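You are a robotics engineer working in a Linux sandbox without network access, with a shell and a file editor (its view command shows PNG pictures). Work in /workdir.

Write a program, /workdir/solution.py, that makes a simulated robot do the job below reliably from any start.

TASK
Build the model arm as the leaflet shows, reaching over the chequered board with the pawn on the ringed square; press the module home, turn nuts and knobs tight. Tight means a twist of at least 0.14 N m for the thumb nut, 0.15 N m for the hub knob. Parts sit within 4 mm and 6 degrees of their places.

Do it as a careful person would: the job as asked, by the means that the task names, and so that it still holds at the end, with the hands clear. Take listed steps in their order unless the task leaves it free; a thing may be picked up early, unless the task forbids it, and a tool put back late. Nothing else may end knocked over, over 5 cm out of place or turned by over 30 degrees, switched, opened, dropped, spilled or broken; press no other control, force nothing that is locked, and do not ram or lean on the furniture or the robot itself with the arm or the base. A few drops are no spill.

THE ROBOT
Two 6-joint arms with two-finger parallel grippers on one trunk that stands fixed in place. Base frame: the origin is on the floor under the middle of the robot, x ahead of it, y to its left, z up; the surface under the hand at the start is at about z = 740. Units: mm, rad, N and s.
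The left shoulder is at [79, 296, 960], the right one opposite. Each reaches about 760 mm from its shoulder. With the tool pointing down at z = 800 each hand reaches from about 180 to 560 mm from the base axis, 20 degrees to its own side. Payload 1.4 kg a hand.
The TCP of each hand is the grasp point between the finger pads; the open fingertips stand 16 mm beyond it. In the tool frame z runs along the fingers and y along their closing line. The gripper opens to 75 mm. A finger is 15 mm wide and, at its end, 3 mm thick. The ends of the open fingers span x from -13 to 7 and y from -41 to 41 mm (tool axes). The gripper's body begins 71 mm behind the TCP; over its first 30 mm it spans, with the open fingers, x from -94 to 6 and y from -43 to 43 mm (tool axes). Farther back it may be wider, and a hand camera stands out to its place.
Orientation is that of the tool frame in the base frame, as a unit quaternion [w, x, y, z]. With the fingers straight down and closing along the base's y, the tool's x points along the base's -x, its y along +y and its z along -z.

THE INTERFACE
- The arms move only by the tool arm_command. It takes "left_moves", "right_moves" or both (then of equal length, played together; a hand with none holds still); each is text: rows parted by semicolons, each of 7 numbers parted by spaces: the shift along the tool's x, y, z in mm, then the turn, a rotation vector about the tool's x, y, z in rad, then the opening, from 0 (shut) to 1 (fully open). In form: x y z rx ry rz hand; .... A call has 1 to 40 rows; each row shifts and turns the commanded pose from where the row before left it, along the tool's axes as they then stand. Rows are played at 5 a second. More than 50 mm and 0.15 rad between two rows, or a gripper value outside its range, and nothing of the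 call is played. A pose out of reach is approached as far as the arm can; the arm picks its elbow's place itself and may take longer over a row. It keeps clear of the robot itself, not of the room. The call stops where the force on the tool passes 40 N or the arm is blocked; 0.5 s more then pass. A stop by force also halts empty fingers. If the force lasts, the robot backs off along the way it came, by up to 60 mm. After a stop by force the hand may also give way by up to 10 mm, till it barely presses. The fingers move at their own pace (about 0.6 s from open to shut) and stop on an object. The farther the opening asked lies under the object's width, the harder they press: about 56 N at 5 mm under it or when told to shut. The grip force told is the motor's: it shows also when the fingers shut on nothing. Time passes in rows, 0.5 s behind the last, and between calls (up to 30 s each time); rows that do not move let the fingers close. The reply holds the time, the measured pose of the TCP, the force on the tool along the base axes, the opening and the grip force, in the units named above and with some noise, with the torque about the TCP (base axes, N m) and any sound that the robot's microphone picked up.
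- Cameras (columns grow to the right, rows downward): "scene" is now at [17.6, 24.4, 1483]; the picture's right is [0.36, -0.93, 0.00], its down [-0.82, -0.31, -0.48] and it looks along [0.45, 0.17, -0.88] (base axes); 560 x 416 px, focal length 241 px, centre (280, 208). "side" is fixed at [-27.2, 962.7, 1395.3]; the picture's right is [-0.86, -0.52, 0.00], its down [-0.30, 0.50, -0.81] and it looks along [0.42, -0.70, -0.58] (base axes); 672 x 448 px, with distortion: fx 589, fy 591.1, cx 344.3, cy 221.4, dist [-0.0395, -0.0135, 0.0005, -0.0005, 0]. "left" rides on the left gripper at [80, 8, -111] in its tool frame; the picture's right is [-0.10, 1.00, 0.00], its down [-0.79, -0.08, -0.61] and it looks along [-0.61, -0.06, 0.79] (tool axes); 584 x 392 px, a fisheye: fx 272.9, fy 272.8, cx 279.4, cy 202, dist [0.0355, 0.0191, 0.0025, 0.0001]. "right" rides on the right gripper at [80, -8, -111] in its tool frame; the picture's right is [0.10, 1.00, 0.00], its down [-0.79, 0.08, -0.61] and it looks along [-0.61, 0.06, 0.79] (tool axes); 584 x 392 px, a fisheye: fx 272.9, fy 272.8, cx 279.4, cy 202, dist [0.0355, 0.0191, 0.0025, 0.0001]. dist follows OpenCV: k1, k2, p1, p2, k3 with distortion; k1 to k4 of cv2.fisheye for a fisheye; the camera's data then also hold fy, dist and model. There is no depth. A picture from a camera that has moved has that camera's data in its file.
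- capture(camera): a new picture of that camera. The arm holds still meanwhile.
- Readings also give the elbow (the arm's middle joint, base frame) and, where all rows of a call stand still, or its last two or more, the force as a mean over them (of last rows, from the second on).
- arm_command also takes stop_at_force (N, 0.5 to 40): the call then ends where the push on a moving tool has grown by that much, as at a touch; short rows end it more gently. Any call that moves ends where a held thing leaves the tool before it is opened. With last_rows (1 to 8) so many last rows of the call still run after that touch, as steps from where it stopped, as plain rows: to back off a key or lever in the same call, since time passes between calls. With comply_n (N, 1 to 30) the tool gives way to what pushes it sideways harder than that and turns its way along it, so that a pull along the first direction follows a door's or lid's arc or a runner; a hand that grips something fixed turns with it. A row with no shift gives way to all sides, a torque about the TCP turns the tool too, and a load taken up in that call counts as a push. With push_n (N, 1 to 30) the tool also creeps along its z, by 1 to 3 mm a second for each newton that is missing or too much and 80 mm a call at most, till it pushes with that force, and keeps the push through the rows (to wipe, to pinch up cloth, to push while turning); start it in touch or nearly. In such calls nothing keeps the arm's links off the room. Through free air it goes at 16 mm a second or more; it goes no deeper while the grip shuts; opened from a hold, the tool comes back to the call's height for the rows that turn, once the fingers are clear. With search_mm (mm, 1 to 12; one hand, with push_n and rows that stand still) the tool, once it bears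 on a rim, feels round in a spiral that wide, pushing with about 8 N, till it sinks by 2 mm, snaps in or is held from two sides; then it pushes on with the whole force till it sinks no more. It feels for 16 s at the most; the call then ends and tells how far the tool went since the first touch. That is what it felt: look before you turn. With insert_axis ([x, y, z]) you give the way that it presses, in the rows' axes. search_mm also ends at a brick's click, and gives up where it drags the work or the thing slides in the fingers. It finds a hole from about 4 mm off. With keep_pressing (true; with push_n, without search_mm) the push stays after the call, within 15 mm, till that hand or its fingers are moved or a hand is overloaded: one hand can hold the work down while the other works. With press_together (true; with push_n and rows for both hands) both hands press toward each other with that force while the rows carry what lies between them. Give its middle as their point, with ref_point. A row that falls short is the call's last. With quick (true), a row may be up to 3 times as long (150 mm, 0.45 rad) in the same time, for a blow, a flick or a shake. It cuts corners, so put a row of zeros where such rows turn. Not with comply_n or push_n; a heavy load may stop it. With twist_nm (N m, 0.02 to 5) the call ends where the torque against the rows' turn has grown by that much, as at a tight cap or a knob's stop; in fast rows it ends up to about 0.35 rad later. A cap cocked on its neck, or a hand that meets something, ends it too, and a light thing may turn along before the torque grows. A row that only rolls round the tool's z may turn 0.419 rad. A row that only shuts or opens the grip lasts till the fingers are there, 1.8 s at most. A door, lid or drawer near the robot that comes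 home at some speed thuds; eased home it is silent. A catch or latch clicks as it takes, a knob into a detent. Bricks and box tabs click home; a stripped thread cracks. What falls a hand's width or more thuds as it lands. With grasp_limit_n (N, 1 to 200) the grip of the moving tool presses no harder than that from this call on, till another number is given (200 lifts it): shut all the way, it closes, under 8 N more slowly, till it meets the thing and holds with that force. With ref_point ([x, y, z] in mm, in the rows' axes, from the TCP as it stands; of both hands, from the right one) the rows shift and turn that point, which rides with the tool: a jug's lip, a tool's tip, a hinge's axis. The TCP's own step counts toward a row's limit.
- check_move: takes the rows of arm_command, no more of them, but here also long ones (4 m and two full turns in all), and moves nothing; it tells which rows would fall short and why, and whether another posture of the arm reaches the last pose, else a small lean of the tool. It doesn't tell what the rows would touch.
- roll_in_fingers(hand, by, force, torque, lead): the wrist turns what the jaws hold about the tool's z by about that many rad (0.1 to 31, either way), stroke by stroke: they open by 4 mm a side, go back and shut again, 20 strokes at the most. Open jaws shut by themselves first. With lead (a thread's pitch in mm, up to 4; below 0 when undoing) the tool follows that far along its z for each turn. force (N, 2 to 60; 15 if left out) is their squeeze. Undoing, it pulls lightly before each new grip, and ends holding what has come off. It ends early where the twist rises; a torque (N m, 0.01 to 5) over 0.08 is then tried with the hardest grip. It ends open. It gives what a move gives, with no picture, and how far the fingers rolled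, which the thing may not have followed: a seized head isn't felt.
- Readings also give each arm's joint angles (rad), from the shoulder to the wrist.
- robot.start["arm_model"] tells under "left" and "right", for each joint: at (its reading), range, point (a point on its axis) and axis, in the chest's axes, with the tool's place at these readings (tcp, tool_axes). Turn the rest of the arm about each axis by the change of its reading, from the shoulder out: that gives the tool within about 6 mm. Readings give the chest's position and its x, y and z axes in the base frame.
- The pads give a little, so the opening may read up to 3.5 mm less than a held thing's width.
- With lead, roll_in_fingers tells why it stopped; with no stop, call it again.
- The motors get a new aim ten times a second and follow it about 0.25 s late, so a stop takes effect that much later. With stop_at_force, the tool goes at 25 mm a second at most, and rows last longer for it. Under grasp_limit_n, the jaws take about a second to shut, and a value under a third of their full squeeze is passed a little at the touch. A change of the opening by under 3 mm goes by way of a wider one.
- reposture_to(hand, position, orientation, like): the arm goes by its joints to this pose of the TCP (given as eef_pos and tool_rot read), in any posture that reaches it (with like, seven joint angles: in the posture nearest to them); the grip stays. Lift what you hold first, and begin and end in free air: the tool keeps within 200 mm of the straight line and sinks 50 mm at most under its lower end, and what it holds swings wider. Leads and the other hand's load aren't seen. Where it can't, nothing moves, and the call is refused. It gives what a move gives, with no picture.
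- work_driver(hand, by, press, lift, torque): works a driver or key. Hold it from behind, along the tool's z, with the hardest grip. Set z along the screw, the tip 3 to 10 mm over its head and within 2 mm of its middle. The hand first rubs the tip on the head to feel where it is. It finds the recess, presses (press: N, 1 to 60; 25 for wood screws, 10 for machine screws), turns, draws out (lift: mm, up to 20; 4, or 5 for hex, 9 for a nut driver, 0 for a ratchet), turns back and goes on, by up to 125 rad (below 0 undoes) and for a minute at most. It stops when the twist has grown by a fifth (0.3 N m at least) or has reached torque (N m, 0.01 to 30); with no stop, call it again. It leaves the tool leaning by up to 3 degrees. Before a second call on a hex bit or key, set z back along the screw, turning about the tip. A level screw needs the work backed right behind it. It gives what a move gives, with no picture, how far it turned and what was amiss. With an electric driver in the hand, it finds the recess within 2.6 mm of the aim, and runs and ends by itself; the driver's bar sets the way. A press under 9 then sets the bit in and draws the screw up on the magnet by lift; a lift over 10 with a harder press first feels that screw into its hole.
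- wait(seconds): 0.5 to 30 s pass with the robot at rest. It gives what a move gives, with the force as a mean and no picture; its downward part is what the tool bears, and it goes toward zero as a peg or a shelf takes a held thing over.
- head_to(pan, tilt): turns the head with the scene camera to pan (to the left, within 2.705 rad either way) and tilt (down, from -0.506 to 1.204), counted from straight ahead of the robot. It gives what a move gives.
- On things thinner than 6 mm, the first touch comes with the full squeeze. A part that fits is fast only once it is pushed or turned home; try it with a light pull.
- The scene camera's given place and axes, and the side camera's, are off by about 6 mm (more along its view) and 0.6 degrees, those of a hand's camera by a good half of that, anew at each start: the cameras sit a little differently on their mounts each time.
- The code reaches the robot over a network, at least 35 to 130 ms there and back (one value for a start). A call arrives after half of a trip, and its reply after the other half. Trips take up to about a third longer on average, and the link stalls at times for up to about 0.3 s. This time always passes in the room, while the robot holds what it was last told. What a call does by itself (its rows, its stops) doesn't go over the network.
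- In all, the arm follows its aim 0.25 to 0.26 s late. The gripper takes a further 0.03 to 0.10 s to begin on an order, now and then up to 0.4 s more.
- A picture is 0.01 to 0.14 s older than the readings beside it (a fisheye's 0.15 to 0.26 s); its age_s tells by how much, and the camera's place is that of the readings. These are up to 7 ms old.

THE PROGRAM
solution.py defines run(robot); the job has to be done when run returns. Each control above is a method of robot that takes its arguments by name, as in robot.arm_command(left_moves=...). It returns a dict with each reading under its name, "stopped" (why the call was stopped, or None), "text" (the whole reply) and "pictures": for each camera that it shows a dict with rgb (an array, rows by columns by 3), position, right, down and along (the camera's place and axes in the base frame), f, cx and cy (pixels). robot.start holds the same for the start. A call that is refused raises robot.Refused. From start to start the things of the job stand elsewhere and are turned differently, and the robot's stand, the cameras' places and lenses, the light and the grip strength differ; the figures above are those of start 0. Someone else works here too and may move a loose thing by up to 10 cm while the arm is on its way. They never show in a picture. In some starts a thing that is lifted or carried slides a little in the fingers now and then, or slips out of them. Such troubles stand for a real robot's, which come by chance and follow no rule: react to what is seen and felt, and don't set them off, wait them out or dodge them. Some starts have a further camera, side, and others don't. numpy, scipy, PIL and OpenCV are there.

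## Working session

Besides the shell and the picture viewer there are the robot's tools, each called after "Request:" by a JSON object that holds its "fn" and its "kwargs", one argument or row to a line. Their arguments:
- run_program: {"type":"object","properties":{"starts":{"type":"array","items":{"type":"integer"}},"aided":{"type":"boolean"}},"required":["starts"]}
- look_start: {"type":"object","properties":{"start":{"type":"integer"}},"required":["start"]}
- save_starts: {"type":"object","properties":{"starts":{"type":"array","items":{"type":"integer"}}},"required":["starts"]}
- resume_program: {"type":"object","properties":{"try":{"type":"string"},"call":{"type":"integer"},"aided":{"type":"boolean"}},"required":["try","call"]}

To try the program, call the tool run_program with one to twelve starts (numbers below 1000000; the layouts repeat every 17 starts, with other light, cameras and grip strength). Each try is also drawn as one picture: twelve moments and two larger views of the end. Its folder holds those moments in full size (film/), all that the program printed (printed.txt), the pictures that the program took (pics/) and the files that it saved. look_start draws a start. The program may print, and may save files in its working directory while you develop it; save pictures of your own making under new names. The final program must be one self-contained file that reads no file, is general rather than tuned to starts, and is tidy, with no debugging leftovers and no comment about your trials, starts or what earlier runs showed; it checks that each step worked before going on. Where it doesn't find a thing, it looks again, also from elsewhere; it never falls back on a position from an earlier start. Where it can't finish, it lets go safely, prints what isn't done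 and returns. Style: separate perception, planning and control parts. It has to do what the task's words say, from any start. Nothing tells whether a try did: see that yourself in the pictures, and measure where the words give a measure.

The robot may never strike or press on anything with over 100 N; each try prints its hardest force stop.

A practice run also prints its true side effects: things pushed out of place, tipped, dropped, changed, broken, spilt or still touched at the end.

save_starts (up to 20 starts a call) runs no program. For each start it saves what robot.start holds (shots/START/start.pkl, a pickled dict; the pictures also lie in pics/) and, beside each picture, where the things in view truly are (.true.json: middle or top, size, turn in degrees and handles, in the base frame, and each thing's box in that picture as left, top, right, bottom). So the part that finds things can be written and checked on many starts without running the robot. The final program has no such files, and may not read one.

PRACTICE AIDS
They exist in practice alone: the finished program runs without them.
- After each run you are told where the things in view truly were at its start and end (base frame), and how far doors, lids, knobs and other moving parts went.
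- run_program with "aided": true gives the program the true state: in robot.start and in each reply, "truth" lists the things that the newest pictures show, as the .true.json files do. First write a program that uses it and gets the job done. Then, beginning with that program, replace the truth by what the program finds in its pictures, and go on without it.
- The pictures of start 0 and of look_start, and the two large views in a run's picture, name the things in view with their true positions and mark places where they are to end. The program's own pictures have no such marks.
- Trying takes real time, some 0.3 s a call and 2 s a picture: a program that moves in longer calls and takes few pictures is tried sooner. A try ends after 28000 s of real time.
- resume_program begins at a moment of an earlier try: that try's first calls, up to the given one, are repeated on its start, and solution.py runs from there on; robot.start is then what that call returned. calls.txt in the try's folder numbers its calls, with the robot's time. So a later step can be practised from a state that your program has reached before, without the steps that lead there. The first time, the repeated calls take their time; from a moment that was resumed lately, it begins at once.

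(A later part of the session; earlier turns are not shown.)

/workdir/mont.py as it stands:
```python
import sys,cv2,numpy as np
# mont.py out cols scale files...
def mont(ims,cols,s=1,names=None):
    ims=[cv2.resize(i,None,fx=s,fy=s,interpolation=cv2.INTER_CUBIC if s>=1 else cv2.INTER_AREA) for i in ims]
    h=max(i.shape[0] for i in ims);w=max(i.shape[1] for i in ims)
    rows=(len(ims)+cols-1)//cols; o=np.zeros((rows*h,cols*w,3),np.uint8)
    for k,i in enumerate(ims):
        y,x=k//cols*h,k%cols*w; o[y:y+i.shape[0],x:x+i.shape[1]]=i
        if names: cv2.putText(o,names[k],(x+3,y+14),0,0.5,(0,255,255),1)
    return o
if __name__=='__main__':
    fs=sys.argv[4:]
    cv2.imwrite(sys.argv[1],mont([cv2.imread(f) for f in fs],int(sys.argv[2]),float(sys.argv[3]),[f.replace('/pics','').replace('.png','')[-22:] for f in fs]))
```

Request:
{"fn": "run_program", "kwargs": {
  "starts": [12,13,14,15,16,0,1,6],
  "aided": true
}}

```text
start 12: the program ran to its end; ended at 236 s after 141 calls; force stops 0; side effects: arm strap is still touched; picture: runs/007_start12/film.png
truly, at the start (base frame, mm): chequered baseboard middle [487.0, 80.0, 777.0], turned -90.0 degrees; model pawn middle [301.0, 171.0, 752.0], turned 48.0 degrees; driver board middle [341.0, 432.0, 748.0], turned -112.0 degrees; battery pack middle [337.0, 253.0, 749.0], turned -91.0 degrees; shoulder servo middle [607.0, 371.0, 776.0], turned -16.0 degrees; clamp bar middle [462.0, 333.0, 743.0], turned -136.0 degrees; servo horn middle [577.0, 277.0, 748.0], turned -63.0 degrees; upper arm middle [503.0, 472.0, 763.0], turned 4.0 degrees; counterweight middle [341.0, -34.0, 747.0], turned 75.0 degrees; counterweight middle [524.0, -323.0, 747.0], turned 62.0 degrees; elbow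 servo middle [475.0, -165.0, 776.0], turned 41.0 degrees; servo horn middle [451.0, -275.0, 748.0], turned -46.0 degrees; forearm middle [328.0, -296.0, 749.0], turned -55.0 degrees; finger servo middle [304.0, 120.0, 758.0], turned -35.0 degrees; model gripper middle [564.0, -177.0, 799.0], turned -68.0 degrees; push rod middle [663.0, 170.0, 743.0], turned 106.0 degrees
truly, at the end (base frame, mm): chequered baseboard middle [487.0, 80.0, 777.0], turned -90.0 degrees; model pawn middle [301.0, 171.0, 752.0], turned 48.0 degrees; driver board middle [341.0, 432.0, 748.0], turned -112.0 degrees; battery pack middle [337.0, 253.0, 749.0], turned -91.0 degrees; shoulder servo middle [534.0, 180.0, 796.0], turned -90.0 degrees; clamp bar middle [536.0, 170.0, 822.0], turned -89.0 degrees; servo horn middle [577.0, 277.0, 748.0], turned -63.0 degrees; upper arm middle [503.0, 472.0, 763.0], turned 4.0 degrees; counterweight middle [341.0, -34.0, 747.0], turned 75.0 degrees; counterweight middle [524.0, -323.0, 747.0], turned 62.0 degrees; elbow servo middle [475.0, -165.0, 776.0], turned 41.0 degrees; servo horn middle [451.0, -275.0, 748.0], turned -46.0 degrees; forearm middle [328.0, -296.0, 749.0], turned -55.0 degrees; finger servo middle [304.0, 120.0, 758.0], turned -35.0 degrees; model gripper middle [564.0, -177.0, 799.0], turned -68.0 degrees; push rod middle [663.0, 170.0, 743.0], turned 106.0 degrees
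failed clamp bar

start 13: the program ran to its end; ended at 235 s after 130 calls; force stops 0; side effects: none; picture: runs/007_start13/film.png
truly, at the start (base frame, mm): chequered baseboard middle [437.0, 80.0, 777.0], turned -90.0 degrees; model pawn middle [343.0, -163.0, 752.0], turned -77.0 degrees; driver board middle [319.0, 496.0, 748.0], turned 17.0 degrees; battery pack middle [535.0, 299.0, 749.0], turned -36.0 degrees; shoulder servo middle [407.0, 548.0, 776.0], turned -36.0 degrees; clamp bar middle [289.0, 315.0, 743.0], turned -48.0 degrees; servo horn middle [312.0, 424.0, 748.0], turned 161.0 degrees; upper arm middle [601.0, 470.0, 763.0], turned -13.0 degrees; counterweight middle [396.0, -145.0, 747.0], turned 128.0 degrees; counterweight middle [272.0, 104.0, 747.0], turned 81.0 degrees; elbow servo middle [294.0, 35.0, 776.0], turned -18.0 degrees; servo horn middle [311.0, -275.0, 748.0], turned -43.0 degrees; forearm middle [436.0, -278.0, 749.0], turned 1.0 degrees; finger servo middle [455.0, -326.0, 758.0], turned 80.0 degrees; model gripper middle [484.0, -203.0, 799.0], turned -103.0 degrees; push rod middle [598.0, 162.0, 743.0], turned 65.0 degrees
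truly, at the end (base frame, mm): chequered baseboard middle [437.0, 80.0, 777.0], turned -90.0 degrees; model pawn middle [403.0, 42.0, 772.0], turned -119.0 degrees; driver board middle [383.0, 190.0, 773.0], turned -90.0 degrees; battery pack middle [392.0, 122.0, 769.0], turned -90.0 degrees; shoulder servo middle [407.0, 548.0, 776.0], turned -36.0 degrees; clamp bar middle [289.0, 315.0, 743.0], turned -48.0 degrees; servo horn middle [312.0, 424.0, 748.0], turned 161.0 degrees; upper arm middle [601.0, 470.0, 763.0], turned -13.0 degrees; counterweight middle [396.0, -145.0, 747.0], turned 128.0 degrees; counterweight middle [272.0, 104.0, 747.0], turned 81.0 degrees; elbow servo middle [294.0, 35.0, 776.0], turned -18.0 degrees; servo horn middle [311.0, -275.0, 748.0], turned -43.0 degrees; forearm middle [436.0, -278.0, 749.0], turned 1.0 degrees; finger servo middle [455.0, -326.0, 758.0], turned 80.0 degrees; model gripper middle [484.0, -203.0, 799.0], turned -103.0 degrees; push rod middle [598.0, 162.0, 743.0], turned 65.0 degrees
cpu 30.316137583

start 14: the program ran to its end; ended at 74 s after 41 calls; force stops 0; side effects: arm shoulder is still touched; picture: runs/007_start14/film.png
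truly, at the start (base frame, mm): chequered baseboard middle [537.0, 180.0, 777.0], turned -90.0 degrees; model pawn middle [474.0, -87.0, 752.0], turned -179.0 degrees; driver board middle [357.0, 360.0, 748.0], turned -84.0 degrees; battery pack middle [389.0, 253.0, 749.0], turned 15.0 degrees; shoulder servo middle [623.0, 591.0, 776.0], turned -98.0 degrees; clamp bar middle [723.0, 458.0, 743.0], turned -178.0 degrees; servo horn middle [506.0, 401.0, 748.0], turned -13.0 degrees; upper arm middle [483.0, 575.0, 763.0], turned 1.0 degrees; counterweight middle [410.0, -48.0, 747.0], turned -65.0 degrees; counterweight middle [392.0, 129.0, 747.0], turned 22.0 degrees; elbow servo middle [398.0, 19.0, 776.0], turned -150.0 degrees; servo horn middle [358.0, -239.0, 748.0], turned 18.0 degrees; forearm middle [432.0, -213.0, 749.0], turned 83.0 degrees; finger servo middle [324.0, 58.0, 758.0], turned 63.0 degrees; model gripper middle [642.0, -71.0, 799.0], turned -57.0 degrees; push rod middle [667.0, 111.0, 743.0], turned -94.0 degrees
truly, at the end (base frame, mm): chequered baseboard middle [537.0, 180.0, 777.0], turned -90.0 degrees; model pawn middle [474.0, -87.0, 752.0], turned -179.0 degrees; driver board middle [357.0, 360.0, 748.0], turned -84.0 degrees; battery pack middle [389.0, 253.0, 749.0], turned 15.0 degrees; shoulder servo middle [623.0, 591.0, 776.0], turned -98.0 degrees; clamp bar middle [723.0, 458.0, 743.0], turned -178.0 degrees; servo horn middle [506.0, 401.0, 748.0], turned -13.0 degrees; upper arm middle [483.0, 575.0, 763.0], turned 1.0 degrees; counterweight middle [410.0, -48.0, 747.0], turned -65.0 degrees; counterweight middle [392.0, 129.0, 747.0], turned 22.0 degrees; elbow servo middle [398.0, 19.0, 776.0], turned -150.0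 degrees; servo horn middle [358.0, -239.0, 748.0], turned 18.0 degrees; forearm middle [432.0, -213.0, 749.0], turned 83.0 degrees; finger servo middle [324.0, 58.0, 758.0], turned 63.0 degrees; model gripper middle [642.0, -71.0, 799.0], turned -57.0 degrees; push rod middle [667.0, 111.0, 743.0], turned -94.0 degrees
failed shoulder servo

start 15: the program ran to its end; ended at 100 s after 56 calls; force stops 0; side effects: none; picture: runs/007_start15/film.png
truly, at the start (base frame, mm): chequered baseboard middle [481.0, 17.0, 777.0], turned -85.0 degrees; model pawn middle [342.0, -42.0, 752.0], turned 25.0 degrees; driver board middle [344.0, 300.0, 748.0], turned -74.0 degrees; battery pack middle [335.0, -170.0, 749.0], turned 166.0 degrees; shoulder servo middle [536.0, 313.0, 776.0], turned -163.0 degrees; clamp bar middle [672.0, 363.0, 743.0], turned 113.0 degrees; servo horn middle [554.0, 471.0, 748.0], turned -83.0 degrees; upper arm middle [396.0, 392.0, 763.0], turned 178.0 degrees; counterweight middle [470.0, -179.0, 747.0], turned 178.0 degrees; counterweight middle [588.0, -300.0, 747.0], turned -144.0 degrees; elbow servo middle [388.0, -229.0, 776.0], turned 83.0 degrees; servo horn middle [319.0, -261.0, 748.0], turned 31.0 degrees; forearm middle [487.0, -307.0, 749.0], turned 113.0 degrees; finger servo middle [572.0, -444.0, 758.0], turned 4.0 degrees; model gripper middle [591.0, -217.0, 799.0], turned -116.0 degrees; push rod middle [640.0, 29.0, 743.0], turned -112.0 degrees
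truly, at the end (base frame, mm): chequered baseboard middle [481.0, 17.0, 777.0], turned -85.0 degrees; model pawn middle [451.0, -28.0, 772.0], turned 71.0 degrees; driver board middle [344.0, 300.0, 748.0], turned -74.0 degrees; battery pack middle [304.0, -82.0, 750.0], turned 164.0 degrees; shoulder servo middle [536.0, 313.0, 776.0], turned -163.0 degrees; clamp bar middle [672.0, 363.0, 743.0], turned 113.0 degrees; servo horn middle [554.0, 471.0, 748.0], turned -83.0 degrees; upper arm middle [396.0, 392.0, 763.0], turned 178.0 degrees; counterweight middle [470.0, -179.0, 747.0], turned 178.0 degrees; counterweight middle [588.0, -300.0, 747.0], turned -144.0 degrees; elbow servo middle [388.0, -229.0, 776.0], turned 83.0 degrees; servo horn middle [319.0, -261.0, 748.0], turned 31.0 degrees; forearm middle [487.0, -307.0, 749.0], turned 113.0 degrees; finger servo middle [572.0, -444.0, 758.0], turned 4.0 degrees; model gripper middle [591.0, -217.0, 799.0], turned -116.0 degrees; push rod middle [640.0, 29.0, 743.0], turned -112.0 degrees
failed battery

start 16: the program ran to its end; ended at 246 s after 145 calls; force stops 0; side effects: arm strap is still touched; picture: runs/007_start16/film.png
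truly, at the start (base frame, mm): chequered baseboard middle [449.0, 141.0, 777.0], turned -94.0 degrees; model pawn middle [471.0, -50.0, 752.0], turned -20.0 degrees; driver board middle [368.0, 591.0, 748.0], turned -69.0 degrees; battery pack middle [390.0, -119.0, 749.0], turned -174.0 degrees; shoulder servo middle [234.0, 286.0, 776.0], turned 80.0 degrees; clamp bar middle [552.0, 367.0, 743.0], turned 110.0 degrees; servo horn middle [292.0, 323.0, 748.0], turned 73.0 degrees; upper arm middle [512.0, 436.0, 763.0], turned -3.0 degrees; counterweight middle [272.0, 14.0, 747.0], turned 142.0 degrees; counterweight middle [247.0, 105.0, 747.0], turned -114.0 degrees; elbow servo middle [297.0, -120.0, 776.0], turned -10.0 degrees; servo horn middle [445.0, -207.0, 748.0], turned 64.0 degrees; forearm middle [496.0, -339.0, 749.0], turned 92.0 degrees; finger servo middle [505.0, -196.0, 758.0], turned 130.0 degrees; model gripper middle [503.0, -119.0, 799.0], turned -98.0 degrees; push rod middle [584.0, 44.0, 743.0], turned 85.0 degrees
truly, at the end (base frame, mm): chequered baseboard middle [448.0, 128.0, 777.0], turned -96.0 degrees; model pawn middle [471.0, -50.0, 752.0], turned -20.0 degrees; driver board middle [368.0, 591.0, 748.0], turned -69.0 degrees; battery pack middle [390.0, -119.0, 749.0], turned -174.0 degrees; shoulder servo middle [506.0, 222.0, 796.0], turned -96.0 degrees; clamp bar middle [503.0, 233.0, 817.0], turned 87.0 degrees; servo horn middle [292.0, 323.0, 748.0], turned 73.0 degrees; upper arm middle [512.0, 436.0, 763.0], turned -3.0 degrees; counterweight middle [272.0, 14.0, 747.0], turned 142.0 degrees; counterweight middle [247.0, 105.0, 747.0], turned -114.0 degrees; elbow servo middle [297.0, -120.0, 776.0], turned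 -10.0 degrees; servo horn middle [445.0, -207.0, 748.0], turned 64.0 degrees; forearm middle [496.0, -339.0, 749.0], turned 92.0 degrees; finger servo middle [505.0, -196.0, 758.0], turned 130.0 degrees; model gripper middle [503.0, -119.0, 799.0], turned -98.0 degrees; push rod middle [584.0, 44.0, 743.0], turned 85.0 degrees
failed clamp bar

start 0: the program ran to its end; ended at 215 s after 124 calls; force stops 0; side effects: arm shoulder is still touched; picture: runs/007_start0/film.png
truly, at the start (base frame, mm): chequered baseboard middle [446.0, 176.0, 777.0], turned -88.0 degrees; model pawn middle [247.0, -23.0, 752.0], turned -9.0 degrees; driver board middle [285.0, 490.0, 748.0], turned 112.0 degrees; battery pack middle [390.0, -46.0, 749.0], turned -125.0 degrees; shoulder servo middle [595.0, 500.0, 776.0], turned -128.0 degrees; clamp bar middle [378.0, 456.0, 743.0], turned 53.0 degrees; servo horn middle [622.0, 263.0, 748.0], turned 150.0 degrees; upper arm middle [483.0, 598.0, 763.0], turned -13.0 degrees; counterweight middle [250.0, 63.0, 747.0], turned 172.0 degrees; counterweight middle [296.0, 129.0, 747.0], turned -37.0 degrees; elbow servo middle [292.0, -88.0, 776.0], turned 173.0 degrees; servo horn middle [300.0, -146.0, 748.0], turned 38.0 degrees; forearm middle [417.0, -232.0, 749.0], turned 167.0 degrees; finger servo middle [314.0, -6.0, 758.0], turned -140.0 degrees; model gripper middle [484.0, -74.0, 799.0], turned -84.0 degrees; push rod middle [595.0, -26.0, 743.0], turned -93.0 degrees
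truly, at the end (base frame, mm): chequered baseboard middle [445.0, 176.0, 777.0], turned -88.0 degrees; model pawn middle [247.0, -23.0, 752.0], turned -9.0 degrees; driver board middle [285.0, 490.0, 748.0], turned 112.0 degrees; battery pack middle [390.0, -46.0, 749.0], turned -125.0 degrees; shoulder servo middle [488.0, 278.0, 817.0], turned -89.0 degrees; clamp bar middle [378.0, 456.0, 743.0], turned 53.0 degrees; servo horn middle [622.0, 263.0, 748.0], turned 150.0 degrees; upper arm middle [483.0, 598.0, 763.0], turned -13.0 degrees; counterweight middle [250.0, 63.0, 747.0], turned 172.0 degrees; counterweight middle [296.0, 129.0, 747.0], turned -37.0 degrees; elbow servo middle [292.0, -88.0, 776.0], turned 173.0 degrees; servo horn middle [300.0, -146.0, 748.0], turned 38.0 degrees; forearm middle [417.0, -232.0, 749.0], turned 167.0 degrees; finger servo middle [314.0, -6.0, 758.0], turned -140.0 degrees; model gripper middle [484.0, -74.0, 799.0], turned -84.0 degrees; push rod middle [595.0, -26.0, 743.0], turned -93.0 degrees
failed shoulder servo

start 1: the program ran to its end; ended at 127 s after 82 calls; force stops 0; side effects: arm driver is still touched; picture: runs/007_start1/film.png
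truly, at the start (base frame, mm): chequered baseboard middle [462.0, 173.0, 777.0], turned -1.0 degrees; model pawn middle [448.0, -69.0, 752.0], turned -38.0 degrees; driver board middle [259.0, 347.0, 748.0], turned -138.0 degrees; battery pack middle [247.0, 120.0, 749.0], turned -30.0 degrees; shoulder servo middle [556.0, 351.0, 776.0], turned 100.0 degrees; clamp bar middle [409.0, 396.0, 743.0], turned 28.0 degrees; servo horn middle [342.0, 365.0, 748.0], turned 80.0 degrees; upper arm middle [313.0, 566.0, 763.0], turned 158.0 degrees; counterweight middle [588.0, -334.0, 747.0], turned 36.0 degrees; counterweight middle [297.0, -9.0, 747.0], turned 131.0 degrees; elbow servo middle [298.0, -75.0, 776.0], turned 106.0 degrees; servo horn middle [297.0, -213.0, 748.0], turned 49.0 degrees; forearm middle [324.0, -293.0, 749.0], turned -172.0 degrees; finger servo middle [301.0, 38.0, 758.0], turned -167.0 degrees; model gripper middle [436.0, -171.0, 799.0], turned -91.0 degrees; push rod middle [601.0, -59.0, 743.0], turned -111.0 degrees
truly, at the end (base frame, mm): chequered baseboard middle [462.0, 173.0, 777.0], turned -1.0 degrees; model pawn middle [502.0, 135.0, 772.0], turned -100.0 degrees; driver board middle [264.0, 351.0, 748.0], turned -141.0 degrees; battery pack middle [420.0, 129.0, 769.0], turned -1.0 degrees; shoulder servo middle [556.0, 351.0, 776.0], turned 100.0 degrees; clamp bar middle [409.0, 396.0, 743.0], turned 28.0 degrees; servo horn middle [342.0, 365.0, 748.0], turned 80.0 degrees; upper arm middle [313.0, 566.0, 763.0], turned 158.0 degrees; counterweight middle [588.0, -334.0, 747.0], turned 36.0 degrees; counterweight middle [297.0, -9.0, 747.0], turned 131.0 degrees; elbow servo middle [298.0, -75.0, 776.0], turned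 106.0 degrees; servo horn middle [297.0, -213.0, 748.0], turned 49.0 degrees; forearm middle [324.0, -293.0, 749.0], turned -172.0 degrees; finger servo middle [301.0, 38.0, 758.0], turned -167.0 degrees; model gripper middle [436.0, -171.0, 799.0], turned -91.0 degrees; push rod middle [601.0, -59.0, 743.0], turned -111.0 degrees
failed driver board

start 6: the program ran to its end; ended at 293 s after 169 calls; force stops 0; side effects: arm nut1 is still touched; picture: runs/007_start6/film.png
truly, at the start (base frame, mm): chequered baseboard middle [437.0, 130.0, 777.0], turned -90.0 degrees; model pawn middle [439.0, -193.0, 752.0], turned 159.0 degrees; driver board middle [273.0, 341.0, 748.0], turned 93.0 degrees; battery pack middle [261.0, 173.0, 749.0], turned -76.0 degrees; shoulder servo middle [591.0, 233.0, 776.0], turned 54.0 degrees; clamp bar middle [346.0, 624.0, 743.0], turned 155.0 degrees; servo horn middle [457.0, 592.0, 748.0], turned -85.0 degrees; upper arm middle [442.0, 490.0, 763.0], turned -1.0 degrees; counterweight middle [351.0, -253.0, 747.0], turned 162.0 degrees; counterweight middle [250.0, 8.0, 747.0], turned 37.0 degrees; elbow servo middle [339.0, -155.0, 776.0], turned 164.0 degrees; servo horn middle [364.0, -68.0, 748.0], turned 29.0 degrees; forearm middle [555.0, -313.0, 749.0], turned 1.0 degrees; finger servo middle [278.0, -100.0, 758.0], turned 1.0 degrees; model gripper middle [454.0, -87.0, 799.0], turned -108.0 degrees; push rod middle [579.0, 44.0, 743.0], turned -92.0 degrees
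truly, at the end (base frame, mm): chequered baseboard middle [442.0, 136.0, 778.0], turned -90.0 degrees; model pawn middle [439.0, -193.0, 752.0], turned 159.0 degrees; driver board middle [273.0, 341.0, 748.0], turned 93.0 degrees; battery pack middle [261.0, 173.0, 749.0], turned -76.0 degrees; shoulder servo middle [489.0, 236.0, 798.0], turned -90.0 degrees; clamp bar middle [489.0, 226.0, 801.0], turned 90.0 degrees; servo horn middle [457.0, 592.0, 748.0], turned -85.0 degrees; upper arm middle [442.0, 490.0, 763.0], turned -1.0 degrees; counterweight middle [351.0, -253.0, 747.0], turned 162.0 degrees; counterweight middle [250.0, 8.0, 747.0], turned 37.0 degrees; elbow servo middle [339.0, -155.0, 776.0], turned 164.0 degrees; servo horn middle [364.0, -68.0, 748.0], turned 29.0 degrees; forearm middle [555.0, -313.0, 749.0], turned 1.0 degrees; finger servo middle [278.0, -100.0, 758.0], turned 1.0 degrees; model gripper middle [454.0, -87.0, 799.0], turned -108.0 degrees; push rod middle [579.0, 44.0, 743.0], turned -92.0 degrees
failed first thumb nut
```

```bash
cd /workdir; ls; wc -l src/*.py; cat solution.py; cat dev.py; cat rec.py
```

```text
__pycache__
calib.py
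dev.py
fake.py
lib0.py
mont.py
pics
rec.py
runs
shots
solution.py
src
start0
t1.py
t10.py
t11.py
t12.py
t13.py
t14.py
t15.py
t16.py
t17.py
t18.py
t19.py
t2.py
t20.py
t21.py
t22.py
t23.py
t24.py
t25.py
t26.py
t27.py
t28.py
t29.py
t3.py
t4.py
t5.py
t6.py
t7.py
t8.py
t9.py
up.py
v
  125 src/a_geometry.py
  233 src/b_shapes.py
   32 src/c_hand.py
  170 src/c_kit.py
  209 src/d_vision.py
  192 src/d_x_finding.py
  166 src/e_belief.py
   96 src/e_world.py
  108 src/f_kinematics.py
  223 src/g_planning.py
  137 src/h_arms.py
  315 src/i_builder.py
 2006 total
import sys; sys.path.insert(0,'/workdir')
from dev import *
import traceback
def run(robot):
    n=int(os.getcwd().split('start')[-1])
    R=start_log(robot); b=Builder(R); b.survey()
    pickle.dump({k:b.belief.pose(k) for k in b.world.shapes}|{'scenery':b.world.scenery.solids,'table':b.world.table},open('world.pkl','wb'))
    for s in SIDES: log(s,b.belief.errors[s][:6]/DEG,b.belief.errors[s][18:21])
    steps=STEPS[:4] if n%2 else STEPS[4:7]
    for step in steps:
        try: b.mount(step)
        except Exception: log(traceback.format_exc()); print('failed',step.name); return
    b.park(); print('cpu',time.process_time())
import glob,pickle,os,sys,time,json
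os.environ.setdefault('OPENBLAS_NUM_THREADS','1')
for _f in sorted(glob.glob('/workdir/src/*.py')): exec(compile(open(_f).read(),_f,'exec'))
from mont import mont
np.set_printoptions(suppress=True,precision=2,linewidth=170)
def shots(f):
    o=[];h=open(f,'rb')
    while True:
        try:o.append(pickle.load(h))
        except Exception: return o
def overlay(view,shapes,others=None,size=500,pad=12,gamma=0.7,box_=None):
    others=others or Shape()
    px=[view.visible_edges(s,others)[1] for s in shapes]; a=np.concatenate(px)
    if len(a)==0: a=np.array([[0,0],[583,391.]])
    c=(a.min(0)+a.max(0))/2; h=(a.max(0)-a.min(0)).max()/2+pad
    if box_ is not None: c,h=np.array(box_[:2],float),box_[2]
    s=size/(2*h); M=np.array([[s,0,size/2-s*c[0]],[0,s,size/2-s*c[1]]])
    im=cv2.warpAffine(view.image,M,(size,size),flags=cv2.INTER_CUBIC)
    im=np.ascontiguousarray((255*(im.clip(0,255)/255)**gamma).astype(np.uint8)[...,::-1])
    for p,col in zip(px,[(0,255,0),(255,0,255),(255,255,0),(0,0,255)]*9):
        for u in p@M[:,:2].T+M[:,2]: cv2.circle(im,tuple(np.rint(u*16).astype(int)),12,col,-1,cv2.LINE_AA,4)
    return im
def sv(step): return np.r_[step[:3],step[3:]/DEG].round(2)
def record(d):
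    R=shots(d+'/rec.pkl'); fs=sorted((int(os.path.basename(f).split('_')[0]),f) for f in glob.glob(d+'/pics/*.png'))
    caps=[c for c in R if c['name']=='capture']
    for c,(i,f) in zip(caps,fs[len(fs)-len(caps):]): c['file']=f
    return pickle.load(open(d+'/start.pkl','rb')),R
def picture(d,c):
    (k,p),=c['reply']['pictures'].items(); return k,dict(p,rgb=cv2.imread(c['file'])[...,::-1])

_LOG={}
def log(*a):
    if 'f' in _LOG:
        R=_LOG['R']; print('%d t%.0f'%(R.n,R.last['t']),*[np.round(x,2) if isinstance(x,float) else ('['+' '.join('%.1f'%y for y in x)+']') if isinstance(x,np.ndarray) and x.ndim==1 else x for x in a],file=_LOG['f'],flush=True)
def note_fit(view,thing,fit):
    if 'g' in _LOG: pickle.dump((_LOG['R'].n,thing,view.pose,fit.pose,fit.support,view.hand.solids),_LOG['g']); _LOG['g'].flush()
def start_log(robot):
    from rec import Rec
    R=Rec(robot); _LOG.update(R=R,f=open('log.txt','w'),g=open('fits.pkl','wb')); R.log=log; return R
"""Development only: records every call and reply."""
import pickle,time
class Rec:
    def __init__(s,robot):
        s._r=robot; s.start=robot.start; s.Refused=robot.Refused; s.tag=''; s._f=open('rec.pkl','wb'); s.n=0; s.last=robot.start
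        pickle.dump(robot.start,open('start.pkl','wb'))
    def __getattr__(s,name):
        def call(**kw):
            r=getattr(s._r,name)(**kw); s.n+=1
            if 't' in r: s.last=r
            if name!='capture':
                x=[l for l in r['text'].split('\n') if not l.startswith(('t:','left_','right_','left joints','right joints','chest','head pan'))]
                if x and 'log' in s.__dict__: s.log('  TEXT',' | '.join(x)[:400])
            q=dict(r); q['pictures']={k:{a:b for a,b in p.items() if a!='rgb'} for k,p in r.get('pictures',{}).items()}
            pickle.dump(dict(n=s.n,name=name,kw=kw,tag=s.tag,reply=q),s._f); s._f.flush()
            return r
        return call
```

```bash
cd /workdir; cat src/a_geometry.py src/c_kit.py
```

```text
"""Builds the model arm kit on its chequered baseboard with a two-armed robot.

Lengths are in mm and angles in rad. A pose is a 4 x 4 matrix. The frame of a
part has its origin under the part's middle or hub, with z up.

The file has five parts: geometry, the kit, perception, planning and control.
"""
import itertools
from dataclasses import dataclass
from functools import cache, cached_property

import cv2
import numpy as np
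from scipy.spatial import ConvexHull

cv2.setNumThreads(1)

# =============================================================================
# Geometry
# =============================================================================

DEG = np.pi / 180
UP = np.array([0.0, 0.0, 1.0])


def norm(v):
    return np.linalg.norm(v, axis=-1)


def unit(v):
    v = np.asarray(v, float)
    return v / (norm(v)[..., None] + 1e-12)


def wrap(angle, period=2 * np.pi):
    return (angle + period / 2) % period - period / 2


def rotation(vector):
    return cv2.Rodrigues(np.asarray(vector, float))[0]


def rotation_vector(matrix):
    skew = np.array([matrix[2, 1] - matrix[1, 2], matrix[0, 2] - matrix[2, 0],
                     matrix[1, 0] - matrix[0, 1]]) / 2
    cosine = (np.trace(matrix[:3, :3]) - 1) / 2
    if cosine < -0.99:
        return cv2.Rodrigues(np.ascontiguousarray(matrix[:3, :3]))[0].ravel()
    return unit(skew) * np.arctan2(norm(skew), cosine)


def orthonormal(matrix):
    u, _, vt = np.linalg.svd(matrix)
    return u @ vt


def make_pose(position=(0, 0, 0), axes=None):
    pose = np.eye(4)
    pose[:3, 3] = position
    if axes is not None:
        pose[:3, :3] = axes
    return pose


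def level_pose(x=0.0, y=0.0, z=0.0, yaw=0.0):
    return make_pose((x, y, z), rotation((0, 0, yaw)))


def quaternion_pose(position, quaternion):
    w, *vector = quaternion
    return make_pose(position, rotation(unit(vector) * 2 * np.arctan2(norm(vector), w)))


def inverse(pose):
    return make_pose(-pose[:3, 3] @ pose[:3, :3], pose[:3, :3].T)


def transform(pose, points):
    return np.asarray(points, float) @ pose[:3, :3].T + pose[:3, 3]


def yaw_of(pose):
    return np.arctan2(pose[1, 0] - pose[0, 1], pose[0, 0] + pose[1, 1])


def tilt_of(pose):
    return np.arccos(np.clip(pose[2, 2], -1, 1))


def shifted(pose, shift):
    return make_pose(pose[:3, 3] + shift, pose[:3, :3])


def raised(pose, height):
    return shifted(pose, UP * height)


def turned(pose, vector, pivot):
    """The pose after a turn by a rotation vector about a point."""
    turn = rotation(vector)
    return make_pose(pivot - turn @ pivot, turn) @ pose


def stepped(pose, step):
    """The pose after a shift and a turn about its own origin, both in outer axes."""
    return make_pose(pose[:3, 3] + step[:3], rotation(step[3:]) @ pose[:3, :3])


def step_between(start, end):
    return np.r_[end[:3, 3] - start[:3, 3], rotation_vector(end[:3, :3] @ start[:3, :3].T)]


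def step_carrier(lever):
    """Matrix that refers a small step to a point which lies `lever` farther on."""
    x, y, z = lever
    carrier = np.eye(6)
    carrier[:3, 3:] = (0, z, -y), (-z, 0, x), (y, -x, 0)
    return carrier


def spread(shift, turn_deg, axes=None):
    """Covariance of a step, from standard deviations along and about some axes."""
    sigma = np.r_[np.ones(3) * shift, np.ones(3) * turn_deg * DEG]
    basis = np.kron(np.eye(2), np.eye(3) if axes is None else axes[:3, :3])
    return basis @ np.diag(sigma ** 2) @ basis.T
@dataclass(frozen=True)
class Grip:
    """Two faces to hold a part by: their middle, the line between them and the tips' height.

    For more reach the jaws may come down askew and bring the part round as they
    shut: by `swing` about the vertical and by `roll` about the faces' length.
    """
    x: float
    y: float
    across: str
    width: float
    tip: float
    cost: float = 0.0
    swing: float = 0.0
    roll: float = 0.0


@dataclass(eq=False)
class Kind:
    """A kind of part; `turns` is how often it looks the same in a full turn."""
    shape: Shape
    turns: int
    colours: tuple
    grips: tuple = ()


def bar_grips(across, width, places):
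    """Grips across a bar at places along it, of which the first is the best."""
    return tuple(Grip(place * (across == "y"), place * (across == "x"), across, width, 1.2,
                      abs(place - places[0]) / 50 + np.sqrt(abs(swing) / 30) + 0.8 * abs(roll),
                      swing * DEG, roll * 3.3 / (width + 3))
                 for place in places for swing in range(-48, 49, 12) for roll in (0, -1, 1))


def hub_holes(z):
    return hole(0, 0, z, 5.5) + joined(hole(x, y, z, 4.6) for x, y in four(8.45, 8.45))


# A colour is a range of hue (degrees), of saturation and of brightness, with the table as grey 1.
GREY = ((-180, 360), (0, 0.2), (0.55, 9))
BLACK = ((-180, 360), (0, 0.25), (0, 0.6))
WOOD = ((15, 48), (0.3, 0.75), (0.4, 9))
YELLOW = ((36, 62), (0.4, 1), (0.4, 9))
ORANGE = ((5, 28), (0.5, 1), (0.4, 9))
RED = ((-20, 12), (0.3, 1), (0.3, 9))
PURPLE = ((255, 310), (0.25, 1), (0.2, 9))
BLUE = ((200, 240), (0.3, 1), (0.2, 9))
GREEN = ((120, 170), (0.3, 1), (0.2, 9))

ROUND = 24
SHOULDER_X, SHOULDER_Y, POST_Y = -90.15, 47.1, 33.0
BASEBOARD = Kind(
    box(0, 0, 309.4, 189.4, 0, 17.6, 0.5) + chequer(67, -11, 18.1, 18)
    + rectangle(67, -11, 18.1, 157.6, 157.6, outside=1)
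    + pocket(SHOULDER_X - 10, SHOULDER_Y, 43.3, 23.3, 2.65, 18, 37.9)
    + pocket(-42.1, -45, 33.3, 59.4, 2.75, 18, 24.4)
    + joined(cylinder(SHOULDER_X, SHOULDER_Y + y, 11.8, 18, 53)
             + pin(SHOULDER_X, SHOULDER_Y + y, 4.9, 53, 74) for y in (-POST_Y, POST_Y))
    + joined(cylinder(x - 110.2, y - 53, 7.7, 18, 22.1) + pin(x - 110.2, y - 53, 4, 22.1, 30)
             for x, y in four(26, 16)),
    1, (WOOD, RED))
PAWN = Kind(
    cone(0, 0, 0, 3, 13.6, 13.6) + circle(0, 0, 0.5, 13.6) + cone(0, 0, 4, 14, 10.4, 5.4)
    + cone(0, 0, 14.3, 16, 8.8, 8.8, 0.5) + cone(0, 0, 19, 22.5, 8.6, 8.6)
    + cone(0, 0, 22.5, 25, 8, 4, 0.3) + circle(0, 0, 21.8, 8.4),
    ROUND, (BLACK,), (Grip(0, 0, "y", 9, 10),))
BATTERY = Kind(
    box(0, 0, 31.8, 57.6, 0, 18.3) + joined(line((-15, y, 18.3), (15, y, 18.3)) for y in (-11.7, 11.7)),
    2, (YELLOW, BLACK), (Grip(0, 0, "x", 32, 9), Grip(0, 0, "y", 58, 9, 0.2)))
DRIVER_BOARD = Kind(
    box(0, 0, 61.7, 41.7, 0, 1.8, rounding=2) + joined(hole(x, y, 1.8, 5) for x, y in four(26, 16))
    + box(8, 0, 15.5, 7.7, 1.8, 8.4) + box(-24.3, 0, 8.8, 17.8, 1.8, 14.8)
    + cylinder(-12, 12, 7.2, 1.8, 13.2),
    1, (BLUE, GREEN), (Grip(8, 0, "y", 8, 3), Grip(8, 0, "x", 16, 3)))
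MODULE = Kind(
    box(0, 0, 22.2, 14.2, 0, 18) + rectangle(0, 0, 18, 14.3, 10.3, outside=-1),
    2, (RED,), (Grip(0, 0, "y", 15, 6), Grip(0, 0, "x", 22, 6, 0.1)))
SERVO_SHAPE = (
    box(0, 0, 39.8, 20, 0, 34.6) + box(0, 0, 53.9, 17.8, 24, 26.2) + cylinder(10, 0, 15.5, 34.6, 42.3)
    + box(10, 0, 7.8, 7.8, 42.3, 49.8) + pin(10, 0, 5, 49.8, 72, 2)
    + joined(circle(x, y, 26.2, 3.1) for x, y in four(23.6, 4.8)))
SERVO_GRIPS = (Grip(0, 0, "y", 20, 22.5), Grip(0, 0, "x", 40, 27.5, 0.3), Grip(10, 0, "any", 5, 52, 0.9))
SHOULDER_SERVO = Kind(SERVO_SHAPE, 1, (BLACK,), SERVO_GRIPS)
ELBOW_SERVO = Kind(SERVO_SHAPE, 1, (BLUE,), SERVO_GRIPS)
CLAMP_BAR = Kind(
    box(0, 0, 24.6, 87.4, 0, 6.7, rounding=5) + hole(0, 0, 6.7, 17.1)
    + hole(0, -POST_Y, 6.7, 5.75) + hole(0, POST_Y, 6.7, 5.75),
    2, (GREY,), bar_grips("x", 25, (0, -22, 22)))
THUMB_NUT = Kind(cylinder(0, 0, 20.4, 0, 11.4) + hole(0, 0, 11.4, 4.9),
                 ROUND, (YELLOW,), (Grip(0, 0, "y", 21, 2.5),))
HORN = Kind(
    cylinder(0, 0, 33.2, 0, 8.7) + rectangle(0, 0, 8.7, 7.75, 7.75, 3)
    + joined(pin(x, y, 4.2, 8.7, 15) for x, y in four(8.45, 8.45)),
    4, (GREY,), (Grip(0, 0, "any", 33.5, 1.5),))
UPPER_ARM = Kind(
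    box(34, 0, 220, 31, 0, 7.1, rounding=4) + pocket(119.7, 0, 43, 23, 2.7, 7.1, 26.9) + hub_holes(7.1)
    + cylinder(-57.9, 0, 29.2, 7.1, 11.2) + pin(-57.9, 0, 7.7, 11.2, 47),
    1, (ORANGE,), bar_grips("y", 31, (0, 20, -25, 70)) + (Grip(-57.9, 0, "any", 8, 14, 1.2),))
HUB_KNOB = Kind(cylinder(0, 0, 25.1, 0, 13.5) + hole(0, 0, 13.5, 5),
                ROUND, (BLACK,), (Grip(0, 0, "y", 25, 2.5),))
COUNTERWEIGHT = Kind(cylinder(0, 0, 29.8, 0, 14.7) + hole(0, 0, 14.7, 8.1),
                     ROUND, (YELLOW,), (Grip(0, 0, "y", 30, 2.5),))
FOREARM = Kind(
    box(19.5, 0, 162, 28.8, 0, 7.1, rounding=4) + pocket(84.9, 0, 23.4, 17.5, 2.6, 7.1, 17.3)
    + pocket(-44.9, 0, 25.8, 14.9, 2, 7.1, 16.1) + hub_holes(7.1),
    1, (GREEN,), bar_grips("y", 29, (0, 20, 50)))
MODEL_GRIPPER = Kind(
    box(0, 0, 27.6, 21.7, 74.1, 87.2) + box(0, 0, 20.1, 15.3, 45, 74.1) + block(0, 0, 20, 14, 0, 45)
    + cylinder(0, 0, 10.9, 87.2, 90.3) + pin(0, 0, 4, 90.3, 102),
    2, (BLACK,), (Grip(0, 0, "y", 22, 76), Grip(0, 0, "x", 28, 76)))
STAND_SHAPE = box(0, 0, 60, 60.5, 0, 4.5) + pocket(0, 0, 24.8, 18.6, 7.1, 4.5, 59)
STAND_FLOOR = 8.0
LOADED_STAND = Kind(STAND_SHAPE + MODEL_GRIPPER.shape.at(level_pose(z=STAND_FLOOR)), 2, (WOOD,))
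FINGER_SERVO = Kind(
    box(0, 0, 22.9, 11.9, 0, 22.4) + cylinder(0, 0, 10.8, 22.4, 25.4) + pin(0, 0, 3.9, 25.4, 37),
    2, (PURPLE,), (Grip(0, 0, "y", 12, 11.5), Grip(0, 0, "x", 23, 11.5, 0.1),
                  Grip(0, 0, "any", 4, 26.5, 0.9)))
PUSH_ROD = Kind(
    box(0, 0, 142, 12, 0, 6.6, rounding=3) + hole(-65, 0, 6.6, 4.8) + hole(65, 0, 6.6, 4.8),
    2, (GREY,), bar_grips("y", 12, (0, -25, 25, -55, 55)))


@dataclass(eq=False)
class Step:
    """A part and its seat on an earlier one, which it first meets `entry` above the seat."""
    name: str
    kind: Kind
    base: str
    seat: np.ndarray
    entry: float
    press: float = 0.0
    twist: float = 0.0
    pins: tuple = ()

    @property
    def landmarks(self):
        """The parts that show where the seat is."""
        below = [step.base for step in STEPS if step.name == self.base]
        return *below, self.base, *self.pins


BOARD = "baseboard"
STEPS = (
    Step("pawn", PAWN, BOARD, level_pose(40, -38, 18), 0),
    Step("battery", BATTERY, BOARD, level_pose(-42.1, -45, 18), 6.5),
    Step("driver board", DRIVER_BOARD, BOARD, level_pose(-110.2, -53, 22.1), 8),
    Step("module", MODULE, "driver board", level_pose(8, 0, 2), 6.5, press=20),
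    Step("shoulder servo", SHOULDER_SERVO, BOARD, level_pose(SHOULDER_X - 10, SHOULDER_Y, 18), 20),
    Step("clamp bar", CLAMP_BAR, BOARD, level_pose(SHOULDER_X, SHOULDER_Y, 53), 21),
    Step("first thumb nut", THUMB_NUT, BOARD, level_pose(SHOULDER_X, SHOULDER_Y + POST_Y, 60), 14,
         twist=0.14),
    Step("second thumb nut", THUMB_NUT, BOARD, level_pose(SHOULDER_X, SHOULDER_Y - POST_Y, 60), 14,
         twist=0.14),
    Step("shoulder horn", HORN, "shoulder servo", level_pose(10, 0, 42.4), 29.6),
    Step("upper arm", UPPER_ARM, "shoulder horn", level_pose(0, 0, 8.9), 20.7),
    Step("shoulder knob", HUB_KNOB, "shoulder servo", level_pose(10, 0, 58.4), 13.6, twist=0.15),
    Step("first counterweight", COUNTERWEIGHT, "upper arm", level_pose(-57.9, 0, 11.2), 35.8),
    Step("second counterweight", COUNTERWEIGHT, "upper arm", level_pose(-57.9, 0, 26.1), 20.9),
    Step("elbow servo", ELBOW_SERVO, "upper arm", level_pose(119.7, 0, 7.1), 20),
    Step("elbow horn", HORN, "elbow servo", level_pose(10, 0, 42.4), 29.6),
    Step("forearm", FOREARM, "elbow horn", level_pose(0, 0, 8.9, -90 * DEG), 20.7),
    Step("elbow knob", HUB_KNOB, "elbow servo", level_pose(10, 0, 58.4), 13.6, twist=0.15),
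    Step("model gripper", MODEL_GRIPPER, "forearm", level_pose(84.9, 0, -56.8), 74.1),
    Step("finger servo", FINGER_SERVO, "forearm", level_pose(-44.9, 0, 7.1), 9),
    Step("push rod", PUSH_ROD, "forearm", level_pose(20, 0, 33.2), 11.5,
         pins=("finger servo", "model gripper")),
)

LEAFLET_SHAPE = (box(149, 0, 298, 422, -3, 0, 0) + rectangle(149, 0, 0, 298, 422)).at(
    make_pose(axes=rotation((0, -64 * DEG, 0))))
```

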